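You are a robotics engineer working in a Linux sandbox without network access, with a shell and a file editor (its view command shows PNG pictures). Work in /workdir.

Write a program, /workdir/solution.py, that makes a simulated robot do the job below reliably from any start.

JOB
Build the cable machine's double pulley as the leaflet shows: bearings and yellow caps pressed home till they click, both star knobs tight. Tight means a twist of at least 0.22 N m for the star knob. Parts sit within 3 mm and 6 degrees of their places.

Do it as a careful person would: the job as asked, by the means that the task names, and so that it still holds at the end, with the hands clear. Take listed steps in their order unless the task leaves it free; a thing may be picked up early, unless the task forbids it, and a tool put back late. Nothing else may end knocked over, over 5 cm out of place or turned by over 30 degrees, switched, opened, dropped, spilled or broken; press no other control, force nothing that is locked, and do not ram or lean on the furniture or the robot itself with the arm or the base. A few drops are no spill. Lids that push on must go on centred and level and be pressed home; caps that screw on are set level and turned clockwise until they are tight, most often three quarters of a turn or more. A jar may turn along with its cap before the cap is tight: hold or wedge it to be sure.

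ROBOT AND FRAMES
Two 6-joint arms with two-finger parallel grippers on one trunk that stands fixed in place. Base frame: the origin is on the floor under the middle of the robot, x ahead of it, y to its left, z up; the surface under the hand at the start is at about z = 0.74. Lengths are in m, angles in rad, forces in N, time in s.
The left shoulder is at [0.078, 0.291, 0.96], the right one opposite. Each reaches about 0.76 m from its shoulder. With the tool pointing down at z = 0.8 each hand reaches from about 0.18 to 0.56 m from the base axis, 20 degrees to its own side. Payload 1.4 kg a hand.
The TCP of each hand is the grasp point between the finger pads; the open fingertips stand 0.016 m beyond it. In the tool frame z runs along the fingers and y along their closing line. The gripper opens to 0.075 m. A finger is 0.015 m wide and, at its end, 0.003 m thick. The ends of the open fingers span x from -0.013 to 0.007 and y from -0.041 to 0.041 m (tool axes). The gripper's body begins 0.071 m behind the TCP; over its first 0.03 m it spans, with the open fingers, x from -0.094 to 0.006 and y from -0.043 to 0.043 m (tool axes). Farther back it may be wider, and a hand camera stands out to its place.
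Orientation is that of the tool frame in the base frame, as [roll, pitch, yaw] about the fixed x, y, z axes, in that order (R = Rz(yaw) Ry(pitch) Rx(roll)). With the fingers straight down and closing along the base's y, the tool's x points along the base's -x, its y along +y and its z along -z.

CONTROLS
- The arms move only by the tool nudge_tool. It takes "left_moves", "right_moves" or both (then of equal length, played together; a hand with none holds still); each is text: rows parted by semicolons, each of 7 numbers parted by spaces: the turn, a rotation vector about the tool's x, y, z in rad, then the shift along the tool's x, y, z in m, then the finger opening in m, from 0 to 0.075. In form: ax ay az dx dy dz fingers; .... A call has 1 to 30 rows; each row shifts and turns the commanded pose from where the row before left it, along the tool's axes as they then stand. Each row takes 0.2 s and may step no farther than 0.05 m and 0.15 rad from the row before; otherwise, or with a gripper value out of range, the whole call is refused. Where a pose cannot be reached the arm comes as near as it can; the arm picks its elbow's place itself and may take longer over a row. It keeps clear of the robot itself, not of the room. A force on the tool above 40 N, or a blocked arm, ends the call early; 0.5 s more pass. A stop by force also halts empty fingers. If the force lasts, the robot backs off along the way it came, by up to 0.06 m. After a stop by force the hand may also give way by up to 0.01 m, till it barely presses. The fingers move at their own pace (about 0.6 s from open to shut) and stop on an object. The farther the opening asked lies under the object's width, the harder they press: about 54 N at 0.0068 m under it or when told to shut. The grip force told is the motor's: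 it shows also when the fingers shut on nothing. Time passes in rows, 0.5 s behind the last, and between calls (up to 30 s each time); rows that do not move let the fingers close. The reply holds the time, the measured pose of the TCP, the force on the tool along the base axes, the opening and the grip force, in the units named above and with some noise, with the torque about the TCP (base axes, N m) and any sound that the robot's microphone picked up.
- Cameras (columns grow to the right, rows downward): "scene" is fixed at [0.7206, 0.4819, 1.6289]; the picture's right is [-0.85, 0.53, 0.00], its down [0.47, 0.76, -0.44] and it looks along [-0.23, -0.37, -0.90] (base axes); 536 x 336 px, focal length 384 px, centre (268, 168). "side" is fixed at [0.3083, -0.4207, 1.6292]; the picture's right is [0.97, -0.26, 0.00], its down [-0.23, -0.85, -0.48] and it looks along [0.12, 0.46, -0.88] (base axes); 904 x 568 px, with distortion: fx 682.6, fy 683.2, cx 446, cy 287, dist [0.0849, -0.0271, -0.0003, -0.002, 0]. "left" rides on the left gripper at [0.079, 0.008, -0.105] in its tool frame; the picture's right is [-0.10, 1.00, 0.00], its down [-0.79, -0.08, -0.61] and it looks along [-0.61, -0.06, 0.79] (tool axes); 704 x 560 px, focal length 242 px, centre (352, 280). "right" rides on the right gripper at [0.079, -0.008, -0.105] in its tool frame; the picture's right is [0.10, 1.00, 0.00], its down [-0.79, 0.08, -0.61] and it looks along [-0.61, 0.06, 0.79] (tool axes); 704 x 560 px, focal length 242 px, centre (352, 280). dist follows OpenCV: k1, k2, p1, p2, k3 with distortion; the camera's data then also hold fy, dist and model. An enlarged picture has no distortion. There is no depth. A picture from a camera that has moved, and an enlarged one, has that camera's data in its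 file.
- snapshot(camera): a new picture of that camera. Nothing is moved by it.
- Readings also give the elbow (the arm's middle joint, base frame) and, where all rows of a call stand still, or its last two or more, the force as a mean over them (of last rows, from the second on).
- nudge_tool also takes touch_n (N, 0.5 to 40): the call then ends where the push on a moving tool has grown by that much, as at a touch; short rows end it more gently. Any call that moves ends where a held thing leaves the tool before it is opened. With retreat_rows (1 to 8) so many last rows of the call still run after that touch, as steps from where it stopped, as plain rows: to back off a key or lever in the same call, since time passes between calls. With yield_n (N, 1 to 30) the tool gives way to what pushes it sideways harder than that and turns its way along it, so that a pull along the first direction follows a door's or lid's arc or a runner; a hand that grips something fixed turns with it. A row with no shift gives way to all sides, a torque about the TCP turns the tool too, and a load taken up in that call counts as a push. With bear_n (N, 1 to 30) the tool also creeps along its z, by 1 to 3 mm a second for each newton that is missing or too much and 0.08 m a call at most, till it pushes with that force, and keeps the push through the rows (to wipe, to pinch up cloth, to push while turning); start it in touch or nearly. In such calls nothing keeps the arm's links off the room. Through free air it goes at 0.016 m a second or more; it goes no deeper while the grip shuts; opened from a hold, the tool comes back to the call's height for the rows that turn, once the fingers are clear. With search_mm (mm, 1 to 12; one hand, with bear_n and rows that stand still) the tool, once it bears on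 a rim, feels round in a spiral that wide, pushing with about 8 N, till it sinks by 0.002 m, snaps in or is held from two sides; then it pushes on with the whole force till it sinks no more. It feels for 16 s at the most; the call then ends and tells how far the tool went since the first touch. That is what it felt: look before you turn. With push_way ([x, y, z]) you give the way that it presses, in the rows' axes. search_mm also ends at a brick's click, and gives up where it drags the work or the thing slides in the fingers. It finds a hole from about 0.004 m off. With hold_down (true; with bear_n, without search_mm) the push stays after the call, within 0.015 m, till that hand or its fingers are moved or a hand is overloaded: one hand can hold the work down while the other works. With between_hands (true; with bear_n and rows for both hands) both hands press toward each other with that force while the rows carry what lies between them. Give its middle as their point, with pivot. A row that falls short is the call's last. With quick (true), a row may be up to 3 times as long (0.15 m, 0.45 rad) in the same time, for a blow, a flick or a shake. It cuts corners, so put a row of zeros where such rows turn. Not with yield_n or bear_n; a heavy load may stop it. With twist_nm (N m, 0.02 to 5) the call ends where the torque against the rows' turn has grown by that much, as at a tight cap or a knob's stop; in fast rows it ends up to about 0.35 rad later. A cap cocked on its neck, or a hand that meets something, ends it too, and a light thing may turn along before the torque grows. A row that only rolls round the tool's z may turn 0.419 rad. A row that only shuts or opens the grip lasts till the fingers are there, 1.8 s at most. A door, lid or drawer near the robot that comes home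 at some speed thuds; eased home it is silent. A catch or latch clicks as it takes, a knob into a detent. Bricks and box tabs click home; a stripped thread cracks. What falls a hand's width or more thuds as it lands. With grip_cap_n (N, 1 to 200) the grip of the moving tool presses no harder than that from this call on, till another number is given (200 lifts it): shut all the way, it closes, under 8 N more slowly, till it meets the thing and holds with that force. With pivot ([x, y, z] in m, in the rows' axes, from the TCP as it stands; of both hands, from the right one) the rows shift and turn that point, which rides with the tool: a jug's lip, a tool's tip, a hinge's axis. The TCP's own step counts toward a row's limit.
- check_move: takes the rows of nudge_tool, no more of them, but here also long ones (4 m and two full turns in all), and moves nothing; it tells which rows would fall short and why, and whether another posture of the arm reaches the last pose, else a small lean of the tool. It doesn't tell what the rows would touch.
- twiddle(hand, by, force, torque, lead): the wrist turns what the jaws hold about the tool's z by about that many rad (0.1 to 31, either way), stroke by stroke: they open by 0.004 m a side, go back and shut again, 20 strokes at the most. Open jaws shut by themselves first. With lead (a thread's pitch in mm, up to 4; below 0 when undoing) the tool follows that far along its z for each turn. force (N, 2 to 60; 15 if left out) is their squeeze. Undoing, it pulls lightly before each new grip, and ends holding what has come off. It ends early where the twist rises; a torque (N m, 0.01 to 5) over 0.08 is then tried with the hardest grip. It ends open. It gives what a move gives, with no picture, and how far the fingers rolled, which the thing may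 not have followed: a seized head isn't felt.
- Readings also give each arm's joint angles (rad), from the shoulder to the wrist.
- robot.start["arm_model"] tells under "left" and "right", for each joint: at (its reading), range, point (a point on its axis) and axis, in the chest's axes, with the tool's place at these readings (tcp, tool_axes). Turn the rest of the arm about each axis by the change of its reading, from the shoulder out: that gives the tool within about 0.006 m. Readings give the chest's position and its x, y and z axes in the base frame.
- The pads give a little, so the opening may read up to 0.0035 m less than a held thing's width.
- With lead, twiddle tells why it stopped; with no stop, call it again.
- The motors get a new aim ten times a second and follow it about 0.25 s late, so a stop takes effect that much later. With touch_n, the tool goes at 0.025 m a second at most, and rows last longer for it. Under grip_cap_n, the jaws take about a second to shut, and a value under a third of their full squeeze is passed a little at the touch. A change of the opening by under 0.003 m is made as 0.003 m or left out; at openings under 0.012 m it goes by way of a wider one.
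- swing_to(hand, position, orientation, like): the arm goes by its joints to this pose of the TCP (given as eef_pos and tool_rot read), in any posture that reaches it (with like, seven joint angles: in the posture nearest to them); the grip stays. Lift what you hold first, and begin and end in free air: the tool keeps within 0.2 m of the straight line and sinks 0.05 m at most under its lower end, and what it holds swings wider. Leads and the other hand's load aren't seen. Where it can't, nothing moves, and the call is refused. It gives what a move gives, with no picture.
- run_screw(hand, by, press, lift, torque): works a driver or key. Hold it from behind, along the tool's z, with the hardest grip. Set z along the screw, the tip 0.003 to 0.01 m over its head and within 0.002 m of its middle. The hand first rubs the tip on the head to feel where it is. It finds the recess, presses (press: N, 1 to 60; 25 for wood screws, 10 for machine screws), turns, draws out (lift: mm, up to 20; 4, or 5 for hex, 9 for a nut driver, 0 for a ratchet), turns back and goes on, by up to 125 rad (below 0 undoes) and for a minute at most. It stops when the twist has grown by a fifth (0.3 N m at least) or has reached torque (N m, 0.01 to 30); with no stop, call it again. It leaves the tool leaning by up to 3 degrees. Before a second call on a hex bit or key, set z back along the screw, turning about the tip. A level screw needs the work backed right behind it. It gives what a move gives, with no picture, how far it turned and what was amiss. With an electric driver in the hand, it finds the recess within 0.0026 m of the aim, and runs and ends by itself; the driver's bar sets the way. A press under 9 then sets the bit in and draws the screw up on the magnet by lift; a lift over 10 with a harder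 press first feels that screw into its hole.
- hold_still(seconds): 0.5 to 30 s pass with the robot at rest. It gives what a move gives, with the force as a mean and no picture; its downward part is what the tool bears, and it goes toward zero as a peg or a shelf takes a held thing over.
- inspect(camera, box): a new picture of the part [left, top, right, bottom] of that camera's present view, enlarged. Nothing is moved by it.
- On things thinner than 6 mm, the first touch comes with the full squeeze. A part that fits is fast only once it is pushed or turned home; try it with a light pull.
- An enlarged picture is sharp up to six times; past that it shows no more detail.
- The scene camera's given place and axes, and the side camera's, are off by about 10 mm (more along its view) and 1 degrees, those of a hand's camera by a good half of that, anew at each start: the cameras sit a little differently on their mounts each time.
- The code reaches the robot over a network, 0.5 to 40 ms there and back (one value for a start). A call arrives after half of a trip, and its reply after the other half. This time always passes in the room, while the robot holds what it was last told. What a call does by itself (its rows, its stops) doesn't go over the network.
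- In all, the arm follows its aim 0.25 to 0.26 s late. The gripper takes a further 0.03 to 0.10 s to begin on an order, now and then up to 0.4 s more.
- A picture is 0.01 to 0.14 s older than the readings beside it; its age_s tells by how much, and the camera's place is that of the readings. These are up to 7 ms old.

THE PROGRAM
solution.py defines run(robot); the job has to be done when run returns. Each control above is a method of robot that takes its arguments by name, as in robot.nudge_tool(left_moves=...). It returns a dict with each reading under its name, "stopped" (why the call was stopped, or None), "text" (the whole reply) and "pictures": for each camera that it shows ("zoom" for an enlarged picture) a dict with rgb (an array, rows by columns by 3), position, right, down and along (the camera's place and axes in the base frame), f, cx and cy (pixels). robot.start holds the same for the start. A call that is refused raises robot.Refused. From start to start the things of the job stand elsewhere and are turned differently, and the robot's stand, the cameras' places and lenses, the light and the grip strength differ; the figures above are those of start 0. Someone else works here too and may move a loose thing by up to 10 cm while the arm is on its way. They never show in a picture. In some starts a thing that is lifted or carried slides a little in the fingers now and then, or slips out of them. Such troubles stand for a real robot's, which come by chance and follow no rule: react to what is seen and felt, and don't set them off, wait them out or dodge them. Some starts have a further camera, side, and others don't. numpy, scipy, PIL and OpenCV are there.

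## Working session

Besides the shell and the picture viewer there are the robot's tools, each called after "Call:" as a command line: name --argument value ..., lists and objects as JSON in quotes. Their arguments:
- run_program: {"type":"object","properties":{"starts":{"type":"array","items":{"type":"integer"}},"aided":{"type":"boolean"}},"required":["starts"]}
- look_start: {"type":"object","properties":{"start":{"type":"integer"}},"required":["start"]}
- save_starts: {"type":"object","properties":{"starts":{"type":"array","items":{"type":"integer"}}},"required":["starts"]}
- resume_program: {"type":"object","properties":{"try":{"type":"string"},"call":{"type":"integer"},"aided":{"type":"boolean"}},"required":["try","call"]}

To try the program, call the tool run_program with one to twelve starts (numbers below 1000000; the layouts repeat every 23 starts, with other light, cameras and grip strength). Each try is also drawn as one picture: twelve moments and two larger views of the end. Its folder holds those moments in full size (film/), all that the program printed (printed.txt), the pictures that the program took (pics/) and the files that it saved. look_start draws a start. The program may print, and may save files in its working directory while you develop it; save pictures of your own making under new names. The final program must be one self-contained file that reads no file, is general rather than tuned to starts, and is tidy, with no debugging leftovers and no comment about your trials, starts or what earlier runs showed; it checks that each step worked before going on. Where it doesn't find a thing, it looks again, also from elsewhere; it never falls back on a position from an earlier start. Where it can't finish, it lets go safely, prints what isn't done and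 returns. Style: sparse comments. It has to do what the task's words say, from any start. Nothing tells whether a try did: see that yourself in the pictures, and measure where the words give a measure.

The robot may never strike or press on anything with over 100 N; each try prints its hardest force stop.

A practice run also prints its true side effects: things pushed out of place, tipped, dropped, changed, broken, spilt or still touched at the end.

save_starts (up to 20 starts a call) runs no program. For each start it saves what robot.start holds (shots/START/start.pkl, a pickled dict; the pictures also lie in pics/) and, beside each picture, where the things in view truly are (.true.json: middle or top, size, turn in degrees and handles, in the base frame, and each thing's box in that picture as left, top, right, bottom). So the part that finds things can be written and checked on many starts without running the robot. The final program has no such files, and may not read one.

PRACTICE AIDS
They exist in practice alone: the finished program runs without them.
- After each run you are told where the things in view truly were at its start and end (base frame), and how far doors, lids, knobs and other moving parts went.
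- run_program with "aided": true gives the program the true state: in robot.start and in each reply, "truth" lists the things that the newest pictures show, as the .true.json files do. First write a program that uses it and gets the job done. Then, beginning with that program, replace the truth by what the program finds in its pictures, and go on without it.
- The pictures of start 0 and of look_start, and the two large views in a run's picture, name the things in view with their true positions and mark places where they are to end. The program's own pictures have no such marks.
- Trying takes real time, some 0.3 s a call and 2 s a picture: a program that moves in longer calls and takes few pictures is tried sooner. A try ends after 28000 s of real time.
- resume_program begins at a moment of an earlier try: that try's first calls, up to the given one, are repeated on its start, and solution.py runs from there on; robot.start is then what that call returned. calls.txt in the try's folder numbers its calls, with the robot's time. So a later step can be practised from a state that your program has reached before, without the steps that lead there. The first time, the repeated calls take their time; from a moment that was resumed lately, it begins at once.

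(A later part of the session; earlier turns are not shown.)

View /workdir/runs/002_start0/leaf0.png

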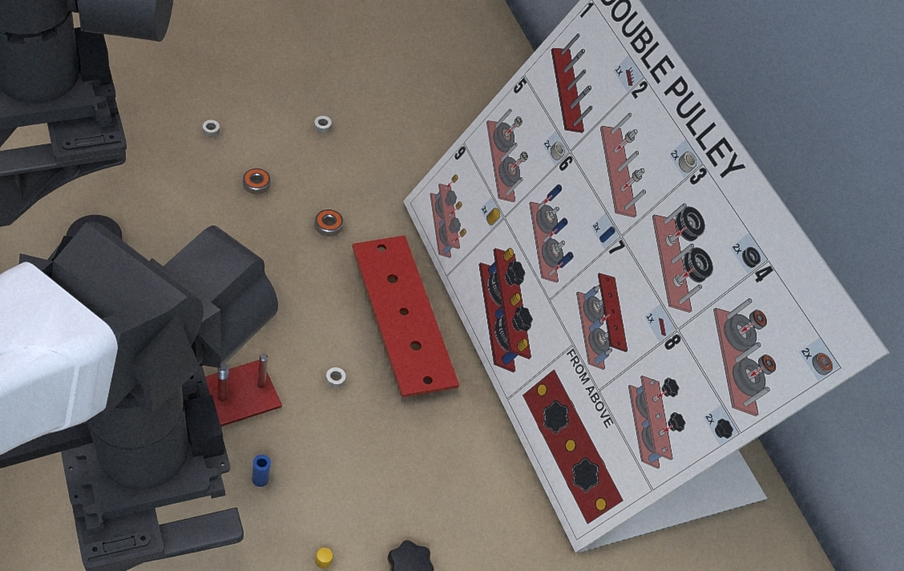

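View /workdir/runs/002_start0/leaf2.png

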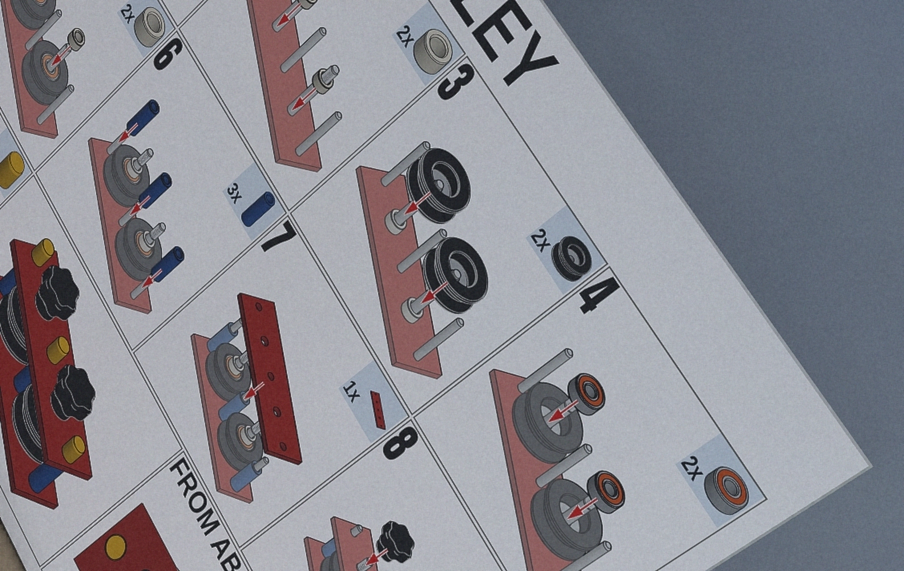

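View /workdir/runs/002_start0/leaf3.png

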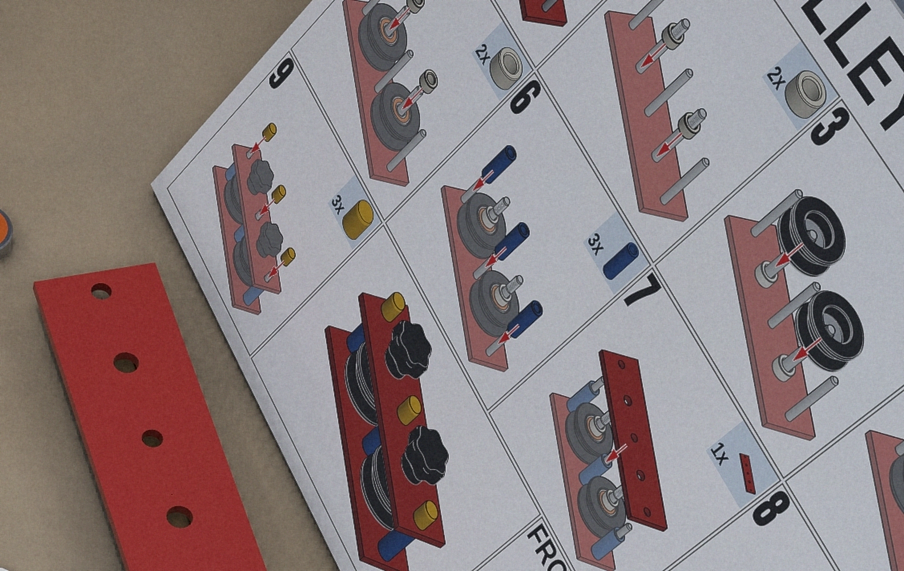

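View /workdir/runs/002_start0/film.png

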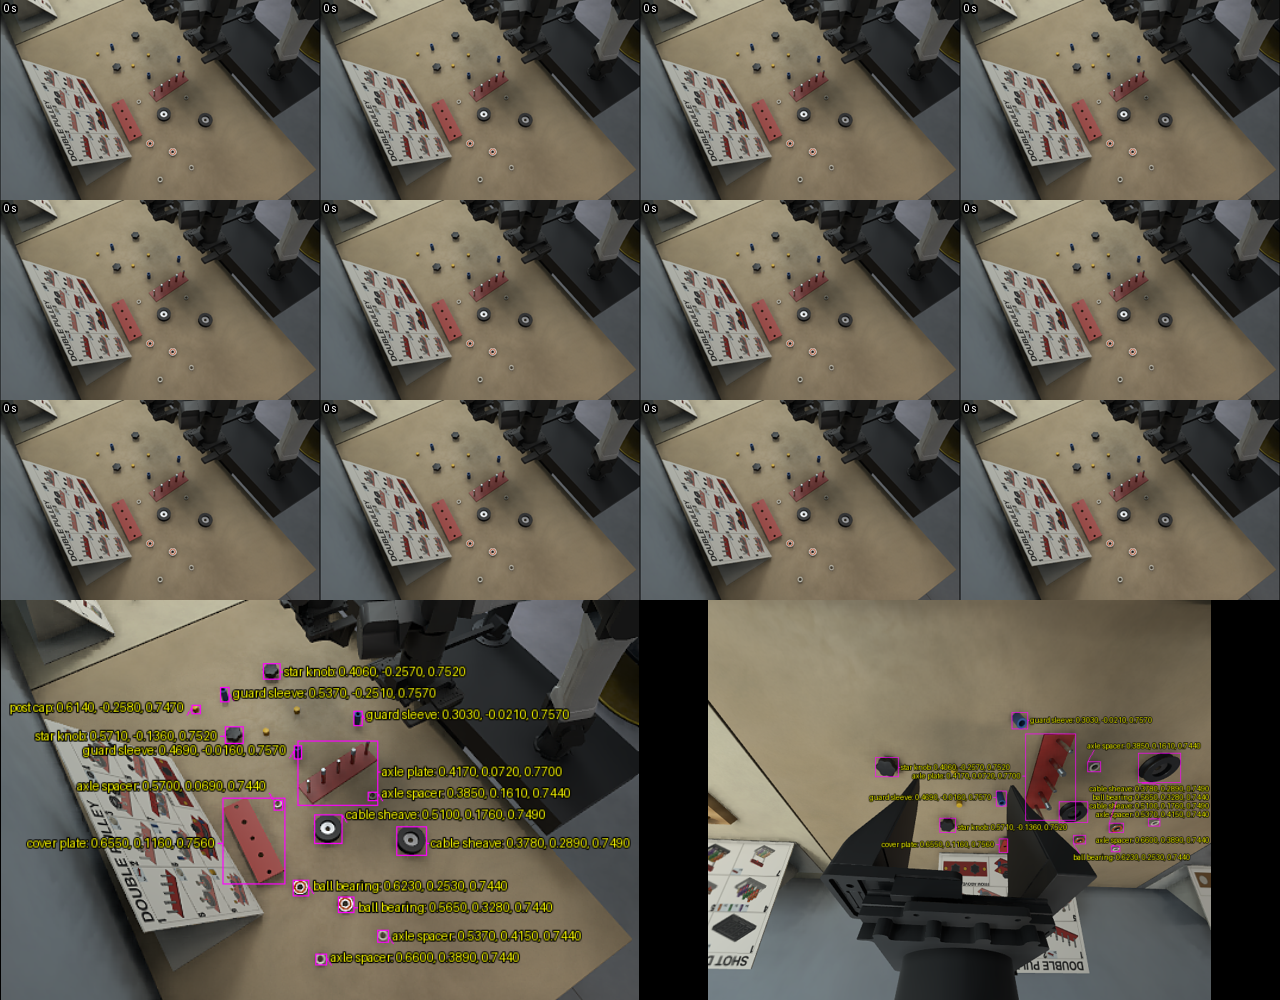

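```bash
cd /workdir; cat > ov.py <<'E'
import pickle, json, glob, numpy as np, cv2
ims=[]
for s in range(12):
    d=pickle.load(open(f'shots/{s}/start.pkl','rb'))
    P=d['pictures']
    print(s,list(P), {k:(P[k]['rgb'].shape,P[k]['f']) for k in P}, d['left_eef_pos'],d['right_eef_pos'],d['chest position'])
    print('   scene',P['scene']['position'],P['scene']['along'], P['scene'].get('dist'), 'side', P['side']['position'] if 'side' in P else None)
    T={}
    for f in glob.glob(f'shots/{s}/pics/*.true.json'):
        for t in json.load(open(f))['things']:
            T[(t['name'],tuple(t['centre']))]=t
    for k,t in sorted(T.items()): print('     ',t['name'],t['centre'],t['size'],t['yaw'],t['foot_top_z'])
    ims.append(cv2.resize(P['scene']['rgb'][:,:,::-1],(640,400)))
cv2.imwrite('pics/ov.png',np.vstack([np.hstack(ims[i*3:i*3+3]) for i in range(4)]))
E
python3 ov.py
```

```text
0 ['scene', 'right', 'left', 'side'] {'scene': ((336, 536, 3), 383.9), 'right': ((560, 704, 3), 241.8), 'left': ((560, 704, 3), 241.8), 'side': ((568, 904, 3), 682.6)} [0.2971, 0.1527, 1.0157] [0.3111, -0.1172, 0.9577] [0.0001, -0.0, 0.96]
   scene [0.7206 0.4819 1.6289] [-0.2317 -0.3737 -0.8981] None side [ 0.3083 -0.4207  1.6292]
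      axle plate [0.417, 0.072, 0.77] [0.184, 0.056, 0.06] 5.0 [0.74, 0.8]
      axle spacer [0.385, 0.161, 0.744] [0.019, 0.019, 0.008] 104.0 [0.74, 0.748]
      axle spacer [0.537, 0.415, 0.744] [0.019, 0.019, 0.008] -82.0 [0.74, 0.748]
      axle spacer [0.57, 0.069, 0.744] [0.019, 0.019, 0.008] 14.0 [0.74, 0.748]
      axle spacer [0.66, 0.389, 0.744] [0.019, 0.019, 0.008] 80.0 [0.74, 0.748]
      ball bearing [0.565, 0.328, 0.744] [0.03, 0.029, 0.009] 137.0 [0.74, 0.749]
      ball bearing [0.623, 0.253, 0.744] [0.03, 0.029, 0.009] -138.0 [0.74, 0.749]
      cable sheave [0.378, 0.289, 0.749] [0.058, 0.057, 0.018] 163.0 [0.74, 0.758]
      cable sheave [0.51, 0.176, 0.749] [0.058, 0.057, 0.018] 15.0 [0.74, 0.758]
      cover plate [0.655, 0.116, 0.756] [0.184, 0.056, 0.005] -94.0 [0.754, 0.759]
      guard sleeve [0.303, -0.021, 0.757] [0.016, 0.016, 0.035] 18.0 [0.74, 0.775]
      guard sleeve [0.469, -0.016, 0.757] [0.016, 0.016, 0.035] -133.0 [0.74, 0.775]
      guard sleeve [0.537, -0.251, 0.757] [0.016, 0.016, 0.035] -175.0 [0.74, 0.775]
      post cap [0.614, -0.258, 0.747] [0.015, 0.015, 0.014] -130.0 [0.74, 0.754]
      star knob [0.406, -0.257, 0.752] [0.039, 0.039, 0.024] 115.0 [0.74, 0.764]
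      star knob [0.571, -0.136, 0.752] [0.039, 0.039, 0.024] 52.0 [0.74, 0.764]
1 ['scene', 'right', 'left', 'side'] {'scene': ((336, 536, 3), 342.4), 'right': ((560, 704, 3), 241.8), 'left': ((560, 704, 3), 241.8), 'side': ((568, 904, 3), 523.6)} [0.2343, 0.4937, 1.0105] [0.315, -0.105, 0.9584] [0.0002, 0.0, 0.96]
   scene [0.2611 0.171  1.8651] [ 0.1252 -0.0433 -0.9912] None side [ 0.7847 -0.309   1.6587]
      axle plate [0.305, 0.154, 0.77] [0.184, 0.056, 0.06] 178.0 [0.74, 0.8]
      axle spacer [0.355, 0.387, 0.744] [0.019, 0.019, 0.008] 74.0 [0.74, 0.748]
      axle spacer [0.496, 0.255, 0.744] [0.019, 0.019, 0.008] 34.0 [0.74, 0.748]
      axle spacer [0.529, 0.318, 0.744] [0.019, 0.019, 0.008] 135.0 [0.74, 0.748]
      axle spacer [0.563, 0.169, 0.744] [0.019, 0.019, 0.008] -130.0 [0.74, 0.748]
      ball bearing [0.48, 0.099, 0.744] [0.03, 0.029, 0.009] 116.0 [0.74, 0.749]
      ball bearing [0.571, 0.236, 0.744] [0.03, 0.029, 0.009] 155.0 [0.74, 0.749]
      cable sheave [0.506, 0.431, 0.749] [0.058, 0.057, 0.018] -72.0 [0.74, 0.758]
      cable sheave [0.509, 0.574, 0.749] [0.058, 0.057, 0.018] -6.0 [0.74, 0.758]
      cover plate [0.66, 0.109, 0.756] [0.184, 0.056, 0.005] -89.0 [0.754, 0.759]
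      guard sleeve [0.361, -0.01, 0.757] [0.016, 0.016, 0.035] -132.0 [0.74, 0.775]
      guard sleeve [0.544, 0.031, 0.757] [0.016, 0.016, 0.035] 89.0 [0.74, 0.775]
      guard sleeve [0.631, -0.084, 0.757] [0.016, 0.016, 0.035] -28.0 [0.74, 0.775]
      post cap [0.565, -0.141, 0.747] [0.015, 0.015, 0.014] -1.0 [0.74, 0.754]
      star knob [0.523, -0.052, 0.752] [0.039, 0.039, 0.024] -84.0 [0.74, 0.764]
      star knob [0.536, -0.292, 0.752] [0.039, 0.039, 0.024] -17.0 [0.74, 0.764]
2 ['scene', 'right', 'left', 'side'] {'scene': ((336, 536, 3), 461.6), 'right': ((560, 704, 3), 241.8), 'left': ((560, 704, 3), 241.8), 'side': ((568, 904, 3), 555.3)} [0.3459, 0.1955, 0.9568] [0.3222, -0.0843, 0.9577] [-0.0, -0.0001, 0.96]
   scene [ 0.2073 -0.1573  1.8286] [ 0.1872  0.2701 -0.9445] None side [0.78   0.5442 1.6645]
      axle plate [0.486, 0.064, 0.77] [0.184, 0.056, 0.06] -86.0 [0.74, 0.8]
      axle spacer [0.276, 0.228, 0.744] [0.019, 0.019, 0.008] 97.0 [0.74, 0.748]
      axle spacer [0.364, 0.057, 0.744] [0.019, 0.019, 0.008] 26.0 [0.74, 0.748]
      axle spacer [0.49, 0.188, 0.744] [0.019, 0.019, 0.008] 20.0 [0.74, 0.748]
      axle spacer [0.567, 0.224, 0.744] [0.019, 0.019, 0.008] -60.0 [0.74, 0.748]
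      ball bearing [0.379, 0.138, 0.744] [0.03, 0.029, 0.009] 17.0 [0.74, 0.749]
      ball bearing [0.648, 0.268, 0.744] [0.03, 0.029, 0.009] 4.0 [0.74, 0.749]
      cable sheave [0.54, 0.462, 0.749] [0.058, 0.057, 0.018] -61.0 [0.74, 0.758]
      cable sheave [0.563, 0.31, 0.749] [0.058, 0.057, 0.018] 54.0 [0.74, 0.758]
      cover plate [0.646, 0.083, 0.756] [0.184, 0.056, 0.005] -92.0 [0.754, 0.759]
      guard sleeve [0.381, -0.185, 0.757] [0.016, 0.016, 0.035] 97.0 [0.74, 0.775]
      guard sleeve [0.573, -0.107, 0.757] [0.016, 0.016, 0.035] -168.0 [0.74, 0.775]
      guard sleeve [0.622, -0.207, 0.757] [0.016, 0.016, 0.035] 51.0 [0.74, 0.775]
      post cap [0.671, -0.151, 0.747] [0.015, 0.015, 0.014] -162.0 [0.74, 0.754]
      star knob [0.349, -0.009, 0.752] [0.039, 0.039, 0.024] -15.0 [0.74, 0.764]
      star knob [0.645, -0.275, 0.752] [0.039, 0.039, 0.024] -174.0 [0.74, 0.764]
3 ['scene', 'right', 'left', 'side'] {'scene': ((336, 536, 3), 365.2), 'right': ((560, 704, 3), 241.8), 'left': ((560, 704, 3), 241.8), 'side': ((568, 904, 3), 558.8)} [0.2634, 0.4639, 0.9968] [0.315, -0.1096, 0.9585] [-0.0001, -0.0, 0.9601]
   scene [0.1902 0.3288 1.786 ] [ 0.2825 -0.307  -0.9088] None side [ 0.5764 -0.3924  1.6632]
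      axle plate [0.377, 0.177, 0.77] [0.184, 0.056, 0.06] 62.0 [0.74, 0.8]
      axle spacer [0.428, 0.324, 0.744] [0.019, 0.019, 0.008] -22.0 [0.74, 0.748]
      axle spacer [0.44, 0.053, 0.744] [0.019, 0.019, 0.008] 150.0 [0.74, 0.748]
      axle spacer [0.532, 0.152, 0.744] [0.019, 0.019, 0.008] -145.0 [0.74, 0.748]
      axle spacer [0.668, 0.288, 0.744] [0.019, 0.019, 0.008] 179.0 [0.74, 0.748]
      ball bearing [0.506, 0.26, 0.744] [0.03, 0.029, 0.009] -72.0 [0.74, 0.749]
      ball bearing [0.525, 0.5, 0.744] [0.03, 0.029, 0.009] 103.0 [0.74, 0.749]
      cable sheave [0.505, 0.33, 0.749] [0.058, 0.057, 0.018] -175.0 [0.74, 0.758]
      cable sheave [0.694, 0.452, 0.749] [0.058, 0.057, 0.018] 73.0 [0.74, 0.758]
      cover plate [0.621, 0.089, 0.756] [0.184, 0.056, 0.005] -91.0 [0.754, 0.759]
      guard sleeve [0.392, 0.037, 0.757] [0.016, 0.016, 0.035] -28.0 [0.74, 0.775]
      guard sleeve [0.628, -0.077, 0.757] [0.016, 0.016, 0.035] -123.0 [0.74, 0.775]
      guard sleeve [0.666, -0.251, 0.757] [0.016, 0.016, 0.035] -94.0 [0.74, 0.775]
      post cap [0.571, -0.178, 0.747] [0.015, 0.015, 0.014] 42.0 [0.74, 0.754]
      star knob [0.404, -0.211, 0.752] [0.039, 0.039, 0.024] 88.0 [0.74, 0.764]
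      star knob [0.529, 0.085, 0.752] [0.039, 0.039, 0.024] 43.0 [0.74, 0.764]
4 ['scene', 'right', 'left', 'side'] {'scene': ((336, 536, 3), 394.6), 'right': ((560, 704, 3), 241.8), 'left': ((560, 704, 3), 241.8), 'side': ((568, 904, 3), 497.5)} [0.3037, 0.1344, 1.0184] [0.271, -0.0688, 0.997] [0.0001, 0.0001, 0.9602]
   scene [ 0.6631 -0.139   1.7165] [-0.2065  0.2246 -0.9523] None side [0.2511 0.7027 1.5115]
      axle plate [0.512, 0.108, 0.77] [0.184, 0.056, 0.06] -86.0 [0.74, 0.8]
      axle spacer [0.368, 0.206, 0.744] [0.019, 0.019, 0.008] -145.0 [0.74, 0.748]
      axle spacer [0.419, 0.322, 0.744] [0.019, 0.019, 0.008] 64.0 [0.74, 0.748]
      axle spacer [0.599, 0.189, 0.744] [0.019, 0.019, 0.008] 139.0 [0.74, 0.748]
      axle spacer [0.677, 0.178, 0.744] [0.019, 0.019, 0.008] -179.0 [0.74, 0.748]
      ball bearing [0.577, 0.378, 0.744] [0.03, 0.029, 0.009] -101.0 [0.74, 0.749]
      ball bearing [0.65, 0.42, 0.744] [0.03, 0.029, 0.009] -49.0 [0.74, 0.749]
      cable sheave [0.354, 0.441, 0.749] [0.058, 0.057, 0.018] 157.0 [0.74, 0.758]
      cable sheave [0.613, 0.269, 0.749] [0.058, 0.057, 0.018] -61.0 [0.74, 0.758]
      cover plate [0.598, 0.059, 0.756] [0.184, 0.056, 0.005] -88.0 [0.754, 0.759]
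      guard sleeve [0.469, 0.248, 0.757] [0.016, 0.016, 0.035] 134.0 [0.74, 0.775]
      guard sleeve [0.555, -0.249, 0.757] [0.016, 0.016, 0.035] -76.0 [0.74, 0.775]
      guard sleeve [0.721, -0.076, 0.757] [0.016, 0.016, 0.035] 124.0 [0.74, 0.775]
      post cap [0.474, -0.239, 0.747] [0.015, 0.015, 0.014] 153.0 [0.74, 0.754]
      star knob [0.416, 0.129, 0.752] [0.039, 0.039, 0.024] 144.0 [0.74, 0.764]
      star knob [0.605, -0.085, 0.752] [0.039, 0.039, 0.024] -26.0 [0.74, 0.764]
5 ['scene', 'right', 'left', 'side'] {'scene': ((336, 536, 3), 361.0), 'right': ((560, 704, 3), 241.8), 'left': ((560, 704, 3), 241.8), 'side': ((568, 904, 3), 754.9)} [0.1885, 0.6213, 0.9562] [0.3137, -0.3472, 0.9547] [0.0002, 0.0001, 0.9599]
   scene [ 0.347  -0.1596  1.8764] [ 0.0377  0.4412 -0.8966] None side [ 0.7876 -0.4341  1.5335]
      axle plate [0.337, 0.344, 0.77] [0.184, 0.056, 0.06] -134.0 [0.74, 0.8]
      axle spacer [0.128, 0.68, 0.744] [0.019, 0.019, 0.008] 179.0 [0.74, 0.748]
      axle spacer [0.242, 0.698, 0.744] [0.019, 0.019, 0.008] 122.0 [0.74, 0.748]
      axle spacer [0.42, 0.728, 0.744] [0.019, 0.019, 0.008] 137.0 [0.74, 0.748]
      axle spacer [0.536, 0.272, 0.744] [0.019, 0.019, 0.008] 87.0 [0.74, 0.748]
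      ball bearing [0.217, 0.335, 0.744] [0.03, 0.029, 0.009] 96.0 [0.74, 0.749]
      ball bearing [0.481, 0.292, 0.744] [0.03, 0.029, 0.009] -171.0 [0.74, 0.749]
      cable sheave [0.204, 0.56, 0.749] [0.058, 0.057, 0.018] 171.0 [0.74, 0.758]
      cable sheave [0.426, 0.587, 0.749] [0.058, 0.057, 0.018] -44.0 [0.74, 0.758]
      cover plate [0.514, 0.459, 0.756] [0.184, 0.056, 0.005] -42.0 [0.754, 0.759]
      guard sleeve [0.459, 0.063, 0.757] [0.016, 0.016, 0.035] 177.0 [0.74, 0.775]
      guard sleeve [0.623, 0.313, 0.757] [0.016, 0.016, 0.035] 155.0 [0.74, 0.775]
      guard sleeve [0.654, 0.291, 0.757] [0.016, 0.016, 0.035] 110.0 [0.74, 0.775]
      post cap [0.584, 0.157, 0.747] [0.015, 0.015, 0.014] -90.0 [0.74, 0.754]
      star knob [0.343, 0.117, 0.752] [0.039, 0.039, 0.024] -109.0 [0.74, 0.764]
      star knob [0.5, 0.364, 0.752] [0.039, 0.039, 0.024] -29.0 [0.74, 0.764]
6 ['scene', 'right', 'left', 'side'] {'scene': ((336, 536, 3), 461.6), 'right': ((560, 704, 3), 241.8), 'left': ((560, 704, 3), 241.8), 'side': ((568, 904, 3), 521.4)} [0.2702, 0.449, 0.9847] [0.3727, -0.2133, 0.9573] [-0.0002, 0.0002, 0.96]
   scene [0.1126 0.2497 1.7428] [ 0.3069 -0.2646 -0.9142] None side [0.4591 0.7083 1.5326]
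      axle plate [0.442, 0.066, 0.77] [0.184, 0.056, 0.06] 165.0 [0.74, 0.8]
      axle spacer [0.424, 0.297, 0.744] [0.019, 0.019, 0.008] 73.0 [0.74, 0.748]
      axle spacer [0.453, 0.234, 0.744] [0.019, 0.019, 0.008] -53.0 [0.74, 0.748]
      axle spacer [0.542, 0.253, 0.744] [0.019, 0.019, 0.008] -9.0 [0.74, 0.748]
      axle spacer [0.601, 0.1, 0.744] [0.019, 0.019, 0.008] 30.0 [0.74, 0.748]
      ball bearing [0.38, 0.323, 0.744] [0.03, 0.029, 0.009] -93.0 [0.74, 0.749]
      ball bearing [0.573, 0.162, 0.744] [0.03, 0.029, 0.009] 150.0 [0.74, 0.749]
      cable sheave [0.539, 0.434, 0.749] [0.058, 0.057, 0.018] -153.0 [0.74, 0.758]
      cable sheave [0.635, 0.346, 0.749] [0.058, 0.057, 0.018] 7.0 [0.74, 0.758]
      cover plate [0.663, 0.175, 0.756] [0.184, 0.056, 0.005] -91.0 [0.754, 0.759]
      guard sleeve [0.42, -0.303, 0.757] [0.016, 0.016, 0.035] 168.0 [0.74, 0.775]
      guard sleeve [0.52, -0.242, 0.757] [0.016, 0.016, 0.035] 171.0 [0.74, 0.775]
      guard sleeve [0.673, -0.189, 0.757] [0.016, 0.016, 0.035] -46.0 [0.74, 0.775]
      post cap [0.381, -0.078, 0.747] [0.015, 0.015, 0.014] 99.0 [0.74, 0.754]
      star knob [0.289, -0.012, 0.752] [0.039, 0.039, 0.024] -175.0 [0.74, 0.764]
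      star knob [0.664, -0.072, 0.752] [0.039, 0.039, 0.024] 10.0 [0.74, 0.764]
7 ['scene', 'right', 'left', 'side'] {'scene': ((336, 536, 3), 353.4), 'right': ((560, 704, 3), 241.8), 'left': ((560, 704, 3), 241.8), 'side': ((568, 904, 3), 681.7)} [0.3092, 0.1193, 1.0051] [0.3036, -0.1371, 1.0102] [0.0002, 0.0, 0.9599]
   scene [ 0.5312 -0.2258  1.7921] [-0.0572  0.2209 -0.9736] None side [0.1749 0.7379 1.5142]
      axle plate [0.559, 0.056, 0.77] [0.184, 0.056, 0.06] -93.0 [0.74, 0.8]
      axle spacer [0.388, 0.044, 0.744] [0.019, 0.019, 0.008] 172.0 [0.74, 0.748]
      axle spacer [0.461, 0.188, 0.744] [0.019, 0.019, 0.008] -139.0 [0.74, 0.748]
      axle spacer [0.564, 0.207, 0.744] [0.019, 0.019, 0.008] 150.0 [0.74, 0.748]
      axle spacer [0.669, 0.283, 0.744] [0.019, 0.019, 0.008] -79.0 [0.74, 0.748]
      ball bearing [0.505, 0.41, 0.744] [0.03, 0.029, 0.009] -130.0 [0.74, 0.749]
      ball bearing [0.567, 0.487, 0.744] [0.03, 0.029, 0.009] 119.0 [0.74, 0.749]
      cable sheave [0.445, 0.286, 0.749] [0.058, 0.057, 0.018] 146.0 [0.74, 0.758]
      cable sheave [0.748, 0.315, 0.749] [0.058, 0.057, 0.018] 112.0 [0.74, 0.758]
      cover plate [0.682, 0.149, 0.756] [0.184, 0.056, 0.005] -92.0 [0.754, 0.759]
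      guard sleeve [0.499, -0.049, 0.757] [0.016, 0.016, 0.035] -74.0 [0.74, 0.775]
      guard sleeve [0.515, -0.327, 0.757] [0.016, 0.016, 0.035] -159.0 [0.74, 0.775]
      guard sleeve [0.657, -0.326, 0.757] [0.016, 0.016, 0.035] 35.0 [0.74, 0.775]
      post cap [0.476, -0.263, 0.747] [0.015, 0.015, 0.014] 8.0 [0.74, 0.754]
      star knob [0.471, -0.214, 0.752] [0.039, 0.039, 0.024] -86.0 [0.74, 0.764]
      star knob [0.48, 0.076, 0.752] [0.039, 0.039, 0.024] 100.0 [0.74, 0.764]
8 ['scene', 'right', 'left', 'side'] {'scene': ((336, 536, 3), 331.2), 'right': ((560, 704, 3), 241.8), 'left': ((560, 704, 3), 241.8), 'side': ((568, 904, 3), 587.0)} [0.2881, 0.4252, 0.9816] [0.3351, -0.2124, 0.9574] [0.0002, 0.0001, 0.9599]
   scene [ 0.7864 -0.5869  1.4792] [-0.4187  0.5597 -0.7152] None side [ 0.2261 -0.0601  1.8284]
      axle plate [0.419, 0.024, 0.77] [0.184, 0.056, 0.06] -8.0 [0.74, 0.8]
      axle spacer [0.256, 0.233, 0.744] [0.019, 0.019, 0.008] 96.0 [0.74, 0.748]
      axle spacer [0.447, -0.133, 0.744] [0.019, 0.019, 0.008] 18.0 [0.74, 0.748]
      axle spacer [0.467, 0.099, 0.744] [0.019, 0.019, 0.008] -174.0 [0.74, 0.748]
      axle spacer [0.67, 0.101, 0.744] [0.019, 0.019, 0.008] 64.0 [0.74, 0.748]
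      ball bearing [0.533, 0.411, 0.744] [0.03, 0.029, 0.009] -122.0 [0.74, 0.749]
      ball bearing [0.558, -0.051, 0.744] [0.03, 0.029, 0.009] -13.0 [0.74, 0.749]
      cable sheave [0.485, 0.191, 0.749] [0.058, 0.057, 0.018] -77.0 [0.74, 0.758]
      cable sheave [0.596, 0.258, 0.749] [0.058, 0.057, 0.018] -137.0 [0.74, 0.758]
      cover plate [0.623, -0.03, 0.756] [0.184, 0.056, 0.005] -90.0 [0.754, 0.759]
      guard sleeve [0.526, -0.409, 0.757] [0.016, 0.016, 0.035] -18.0 [0.74, 0.775]
      guard sleeve [0.61, 0.156, 0.757] [0.016, 0.016, 0.035] -56.0 [0.74, 0.775]
      guard sleeve [0.622, -0.26, 0.757] [0.016, 0.016, 0.035] 143.0 [0.74, 0.775]
      post cap [0.538, -0.213, 0.747] [0.015, 0.015, 0.014] 165.0 [0.74, 0.754]
      star knob [0.393, -0.291, 0.752] [0.039, 0.039, 0.024] 38.0 [0.74, 0.764]
      star knob [0.452, -0.214, 0.752] [0.039, 0.039, 0.024] 158.0 [0.74, 0.764]
9 ['scene', 'right', 'left', 'side'] {'scene': ((336, 536, 3), 405.1), 'right': ((560, 704, 3), 241.8), 'left': ((560, 704, 3), 241.8), 'side': ((568, 904, 3), 592.1)} [0.2683, 0.5782, 0.9578] [0.2905, -0.4106, 0.9553] [-0.0, 0.0, 0.96]
   scene [0.1956 0.0938 1.8653] [ 0.1833 -0.017  -0.9829] None side [0.6744 0.7485 1.5684]
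      axle plate [0.343, 0.125, 0.77] [0.184, 0.056, 0.06] 110.0 [0.74, 0.8]
      axle spacer [0.363, 0.475, 0.744] [0.019, 0.019, 0.008] 114.0 [0.74, 0.748]
      axle spacer [0.397, 0.346, 0.744] [0.019, 0.019, 0.008] -28.0 [0.74, 0.748]
      axle spacer [0.436, 0.157, 0.744] [0.019, 0.019, 0.008] -127.0 [0.74, 0.748]
      axle spacer [0.462, 0.281, 0.744] [0.019, 0.019, 0.008] 46.0 [0.74, 0.748]
      ball bearing [0.529, 0.171, 0.744] [0.03, 0.029, 0.009] 86.0 [0.74, 0.749]
      ball bearing [0.633, 0.407, 0.744] [0.03, 0.029, 0.009] -13.0 [0.74, 0.749]
      cable sheave [0.494, 0.553, 0.749] [0.058, 0.057, 0.018] -16.0 [0.74, 0.758]
      cable sheave [0.538, 0.412, 0.749] [0.058, 0.057, 0.018] -77.0 [0.74, 0.758]
      cover plate [0.633, 0.24, 0.756] [0.184, 0.056, 0.005] -88.0 [0.754, 0.759]
      guard sleeve [0.485, -0.085, 0.757] [0.016, 0.016, 0.035] -150.0 [0.74, 0.775]
      guard sleeve [0.517, 0.127, 0.757] [0.016, 0.016, 0.035] 77.0 [0.74, 0.775]
      guard sleeve [0.657, -0.253, 0.757] [0.016, 0.016, 0.035] -72.0 [0.74, 0.775]
      post cap [0.636, 0.084, 0.747] [0.015, 0.015, 0.014] 58.0 [0.74, 0.754]
      star knob [0.454, 0.037, 0.752] [0.039, 0.039, 0.024] -49.0 [0.74, 0.764]
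      star knob [0.616, -0.108, 0.752] [0.039, 0.039, 0.024] -35.0 [0.74, 0.764]
10 ['scene', 'right', 'left', 'side'] {'scene': ((336, 536, 3), 442.6), 'right': ((560, 704, 3), 241.8), 'left': ((560, 704, 3), 241.8), 'side': ((568, 904, 3), 583.7)} [0.21, 0.5113, 1.0185] [0.2952, -0.4001, 0.9551] [0.0001, 0.0002, 0.9598]
   scene [0.2428 0.1494 1.8665] [ 0.2264 -0.1103 -0.9678] None side [0.327  0.881  1.4746]
      axle plate [0.539, 0.242, 0.77] [0.184, 0.056, 0.06] -98.0 [0.74, 0.8]
      axle spacer [0.401, 0.37, 0.744] [0.019, 0.019, 0.008] 139.0 [0.74, 0.748]
      axle spacer [0.446, 0.391, 0.744] [0.019, 0.019, 0.008] 169.0 [0.74, 0.748]
      axle spacer [0.579, 0.387, 0.744] [0.019, 0.019, 0.008] -141.0 [0.74, 0.748]
      axle spacer [0.701, 0.373, 0.744] [0.019, 0.019, 0.008] -47.0 [0.74, 0.748]
      ball bearing [0.355, 0.205, 0.744] [0.03, 0.029, 0.009] 144.0 [0.74, 0.749]
      ball bearing [0.524, 0.017, 0.744] [0.03, 0.029, 0.009] 86.0 [0.74, 0.749]
      cable sheave [0.48, 0.519, 0.749] [0.058, 0.057, 0.018] -33.0 [0.74, 0.758]
      cable sheave [0.611, 0.552, 0.749] [0.058, 0.057, 0.018] 72.0 [0.74, 0.758]
      cover plate [0.665, 0.217, 0.756] [0.184, 0.056, 0.005] -85.0 [0.754, 0.759]
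      guard sleeve [0.466, -0.222, 0.757] [0.016, 0.016, 0.035] 143.0 [0.74, 0.775]
      guard sleeve [0.64, -0.039, 0.757] [0.016, 0.016, 0.035] 28.0 [0.74, 0.775]
      guard sleeve [0.671, -0.185, 0.757] [0.016, 0.016, 0.035] 26.0 [0.74, 0.775]
      post cap [0.429, 0.025, 0.747] [0.015, 0.015, 0.014] 114.0 [0.74, 0.754]
      star knob [0.463, -0.111, 0.752] [0.039, 0.039, 0.024] 165.0 [0.74, 0.764]
      star knob [0.623, 0.025, 0.752] [0.039, 0.039, 0.024] 175.0 [0.74, 0.764]
11 ['scene', 'right', 'left', 'side'] {'scene': ((336, 536, 3), 390.0), 'right': ((560, 704, 3), 241.8), 'left': ((560, 704, 3), 241.8), 'side': ((568, 904, 3), 754.9)} [0.2801, 0.4262, 0.9995] [0.2957, -0.1535, 0.9914] [0.0002, -0.0, 0.9599]
   scene [ 0.0797 -0.6817  1.4704] [ 0.3931  0.6002 -0.6966] None side [0.6531 1.0024 1.6759]
      axle plate [0.498, -0.031, 0.77] [0.184, 0.056, 0.06] -87.0 [0.74, 0.8]
      axle spacer [0.348, -0.072, 0.744] [0.019, 0.019, 0.008] -123.0 [0.74, 0.748]
      axle spacer [0.406, 0.113, 0.744] [0.019, 0.019, 0.008] 8.0 [0.74, 0.748]
      axle spacer [0.417, 0.052, 0.744] [0.019, 0.019, 0.008] -109.0 [0.74, 0.748]
      axle spacer [0.661, 0.038, 0.744] [0.019, 0.019, 0.008] 163.0 [0.74, 0.748]
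      ball bearing [0.426, -0.063, 0.744] [0.03, 0.029, 0.009] -32.0 [0.74, 0.749]
      ball bearing [0.535, 0.255, 0.744] [0.03, 0.029, 0.009] 36.0 [0.74, 0.749]
      cable sheave [0.446, 0.314, 0.749] [0.058, 0.057, 0.018] 38.0 [0.74, 0.758]
      cable sheave [0.631, 0.166, 0.749] [0.058, 0.057, 0.018] 53.0 [0.74, 0.758]
      cover plate [0.582, -0.034, 0.756] [0.184, 0.056, 0.005] -95.0 [0.754, 0.759]
      guard sleeve [0.426, -0.196, 0.757] [0.016, 0.016, 0.035] 176.0 [0.74, 0.775]
      guard sleeve [0.435, -0.478, 0.757] [0.016, 0.016, 0.035] -66.0 [0.74, 0.775]
      guard sleeve [0.653, -0.056, 0.757] [0.016, 0.016, 0.035] -173.0 [0.74, 0.775]
      post cap [0.616, -0.225, 0.747] [0.015, 0.015, 0.014] 65.0 [0.74, 0.754]
      star knob [0.455, -0.334, 0.752] [0.039, 0.039, 0.024] -92.0 [0.74, 0.764]
      star knob [0.541, -0.273, 0.752] [0.039, 0.039, 0.024] 135.0 [0.74, 0.764]
```

View /workdir/pics/ov.png

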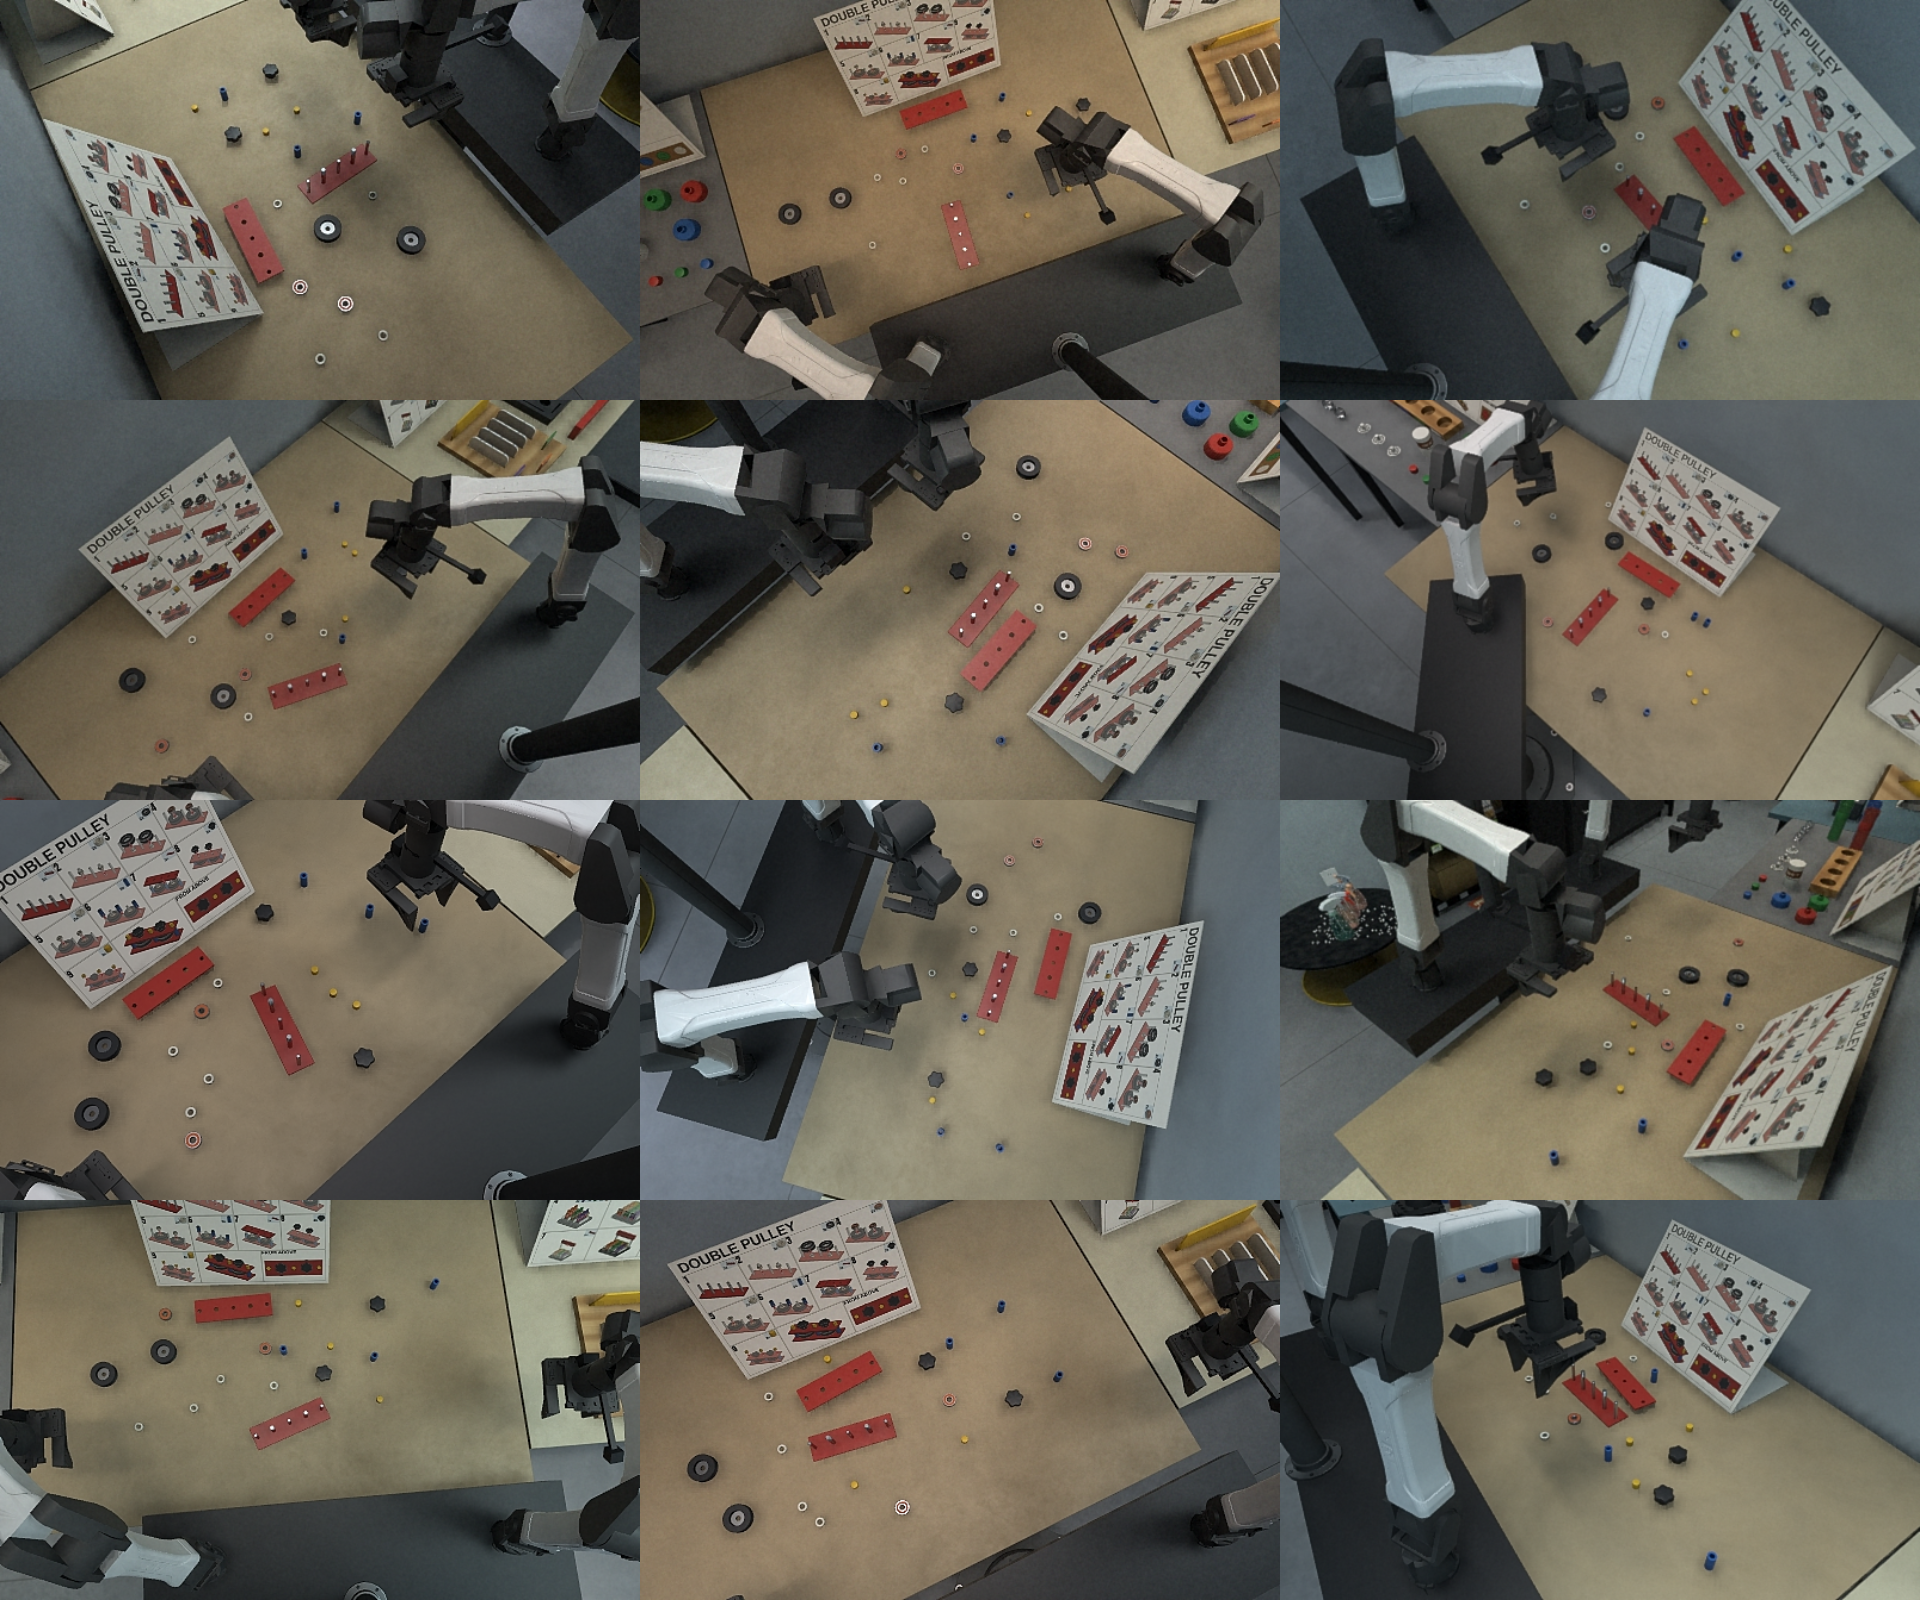

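```bash
mkdir -p /workdir/dev; cd /workdir/dev; cat > kin0.py <<'E'
import pickle, numpy as np
from scipy.spatial.transform import Rotation as Rot
np.set_printoptions(precision=4,suppress=True,linewidth=150)
for s in (0,5,9):
  d=pickle.load(open(f'../shots/{s}/start.pkl','rb'))
  for h in ('left','right'):
    m=d['arm_model'][h]
    at=np.array(m['at']);P=np.array(m['point']);A=np.array(m['axis'])
    # bring to reference config
    q=np.array([0,0,0,np.pi/2,np.pi/2,np.pi/2,0])
    R=np.eye(3);t=np.zeros(3)
    print(s,h)
    for i in range(7):
        if i==2: continue
        print('  ',i,R@P[i]+t,R@A[i])
        Ri=Rot.from_rotvec(A[i]/np.linalg.norm(A[i])*(q[i]-at[i])).as_matrix()
        t=t+R@(P[i]-Ri@P[i]);R=R@Ri
    print('  tcp',R@np.array(m['tcp'])+t, (R@np.array(m['tool_axes']).T).ravel())
E
python3 kin0.py; python3 - <<'E'
import cv2
a=cv2.imread('/workdir/runs/002_start0/pics/000_left.png');b=cv2.imread('/workdir/runs/002_start0/pics/000_right.png')
import numpy as np
cv2.imwrite('/workdir/pics/a.png',np.hstack([a,b]))
E
```

```text
0 left
   0 [ 0.06    0.3    -0.0409] [ 0.  0. -1.]
   1 [0.08 0.3  0.  ] [0.0001 1.     0.    ]
   3 [0.08   0.2999 0.2641] [ 0.0001  1.     -0.    ]
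   4 [0.325  0.3    0.3241] [0.0001 1.     0.    ]
   5 [0.3645 0.3    0.2501] [ 0.9999 -0.      0.0001]
   6 [0.325  0.3    0.2147] [-0.0001 -0.0001  1.    ]
  tcp [0.281  0.3    0.0837] [-1.      0.      0.0001  0.0001  1.      0.0001 -0.0001  0.0001 -1.    ]
0 right
   0 [ 0.06   -0.3    -0.0409] [0. 0. 1.]
   1 [ 0.08 -0.3   0.  ] [-0.  1.  0.]
   3 [ 0.08  -0.3    0.264] [-0.  1.  0.]
   4 [ 0.325 -0.3    0.324] [-0.  1.  0.]
   5 [ 0.3645 -0.3     0.25  ] [-1.      0.     -0.0001]
   6 [ 0.3249 -0.3     0.2148] [ 0.0001  0.0001 -1.    ]
  tcp [ 0.281  -0.2999  0.0838] [-1.     -0.0001  0.0001 -0.0001  1.      0.0001 -0.0002  0.0001 -1.    ]
5 left
   0 [ 0.06    0.3    -0.0409] [ 0.  0. -1.]
   1 [0.08 0.3  0.  ] [0. 1. 0.]
   3 [0.08  0.3   0.264] [ 0.  1. -0.]
   4 [0.3251 0.3    0.324 ] [0. 1. 0.]
   5 [0.3646 0.3    0.25  ] [1. 0. 0.]
   6 [0.325  0.2999 0.2146] [ 0.     -0.0001  1.    ]
  tcp [0.281  0.3    0.0837] [-1.      0.     -0.      0.0001  1.      0.0001  0.      0.0001 -1.    ]
5 right
   0 [ 0.06   -0.3    -0.0409] [0. 0. 1.]
   1 [ 0.08 -0.3   0.  ] [0.0001 1.     0.    ]
   3 [ 0.08  -0.3    0.264] [ 0.0001  1.     -0.    ]
   4 [ 0.325 -0.3    0.324] [0.0001 1.     0.    ]
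   5 [ 0.3645 -0.3     0.25  ] [-1.      0.0001 -0.0001]
   6 [ 0.325  -0.3     0.2147] [ 0.0001  0.     -1.    ]
  tcp [ 0.2811 -0.3     0.0837] [-1.      0.0001  0.0001  0.0001  1.      0.     -0.      0.     -1.    ]
9 left
   0 [ 0.06    0.3    -0.0409] [ 0.  0. -1.]
   1 [0.08 0.3  0.  ] [0. 1. 0.]
   3 [0.08  0.3   0.264] [ 0.  1. -0.]
   4 [0.325 0.3   0.324] [ 0.  1. -0.]
   5 [0.3645 0.3    0.25  ] [1.     0.0001 0.0001]
   6 [0.325  0.3    0.2147] [-0.0001  0.0001  1.    ]
  tcp [0.2811 0.3    0.0837] [-1.     -0.0001  0.0001 -0.0001  1.     -0.0001 -0.0001 -0.0001 -1.    ]
9 right
   0 [ 0.06   -0.3    -0.0409] [0. 0. 1.]
   1 [ 0.08   -0.2999  0.    ] [0. 1. 0.]
   3 [ 0.08  -0.3    0.264] [0. 1. 0.]
   4 [ 0.325 -0.3    0.324] [0. 1. 0.]
   5 [ 0.3645 -0.3     0.25  ] [-1. -0.  0.]
   6 [ 0.325  -0.3     0.2147] [-0.  0. -1.]
  tcp [ 0.281  -0.2999  0.0837] [-1.     -0.0001 -0.     -0.0001  1.      0.      0.      0.     -1.    ]
```

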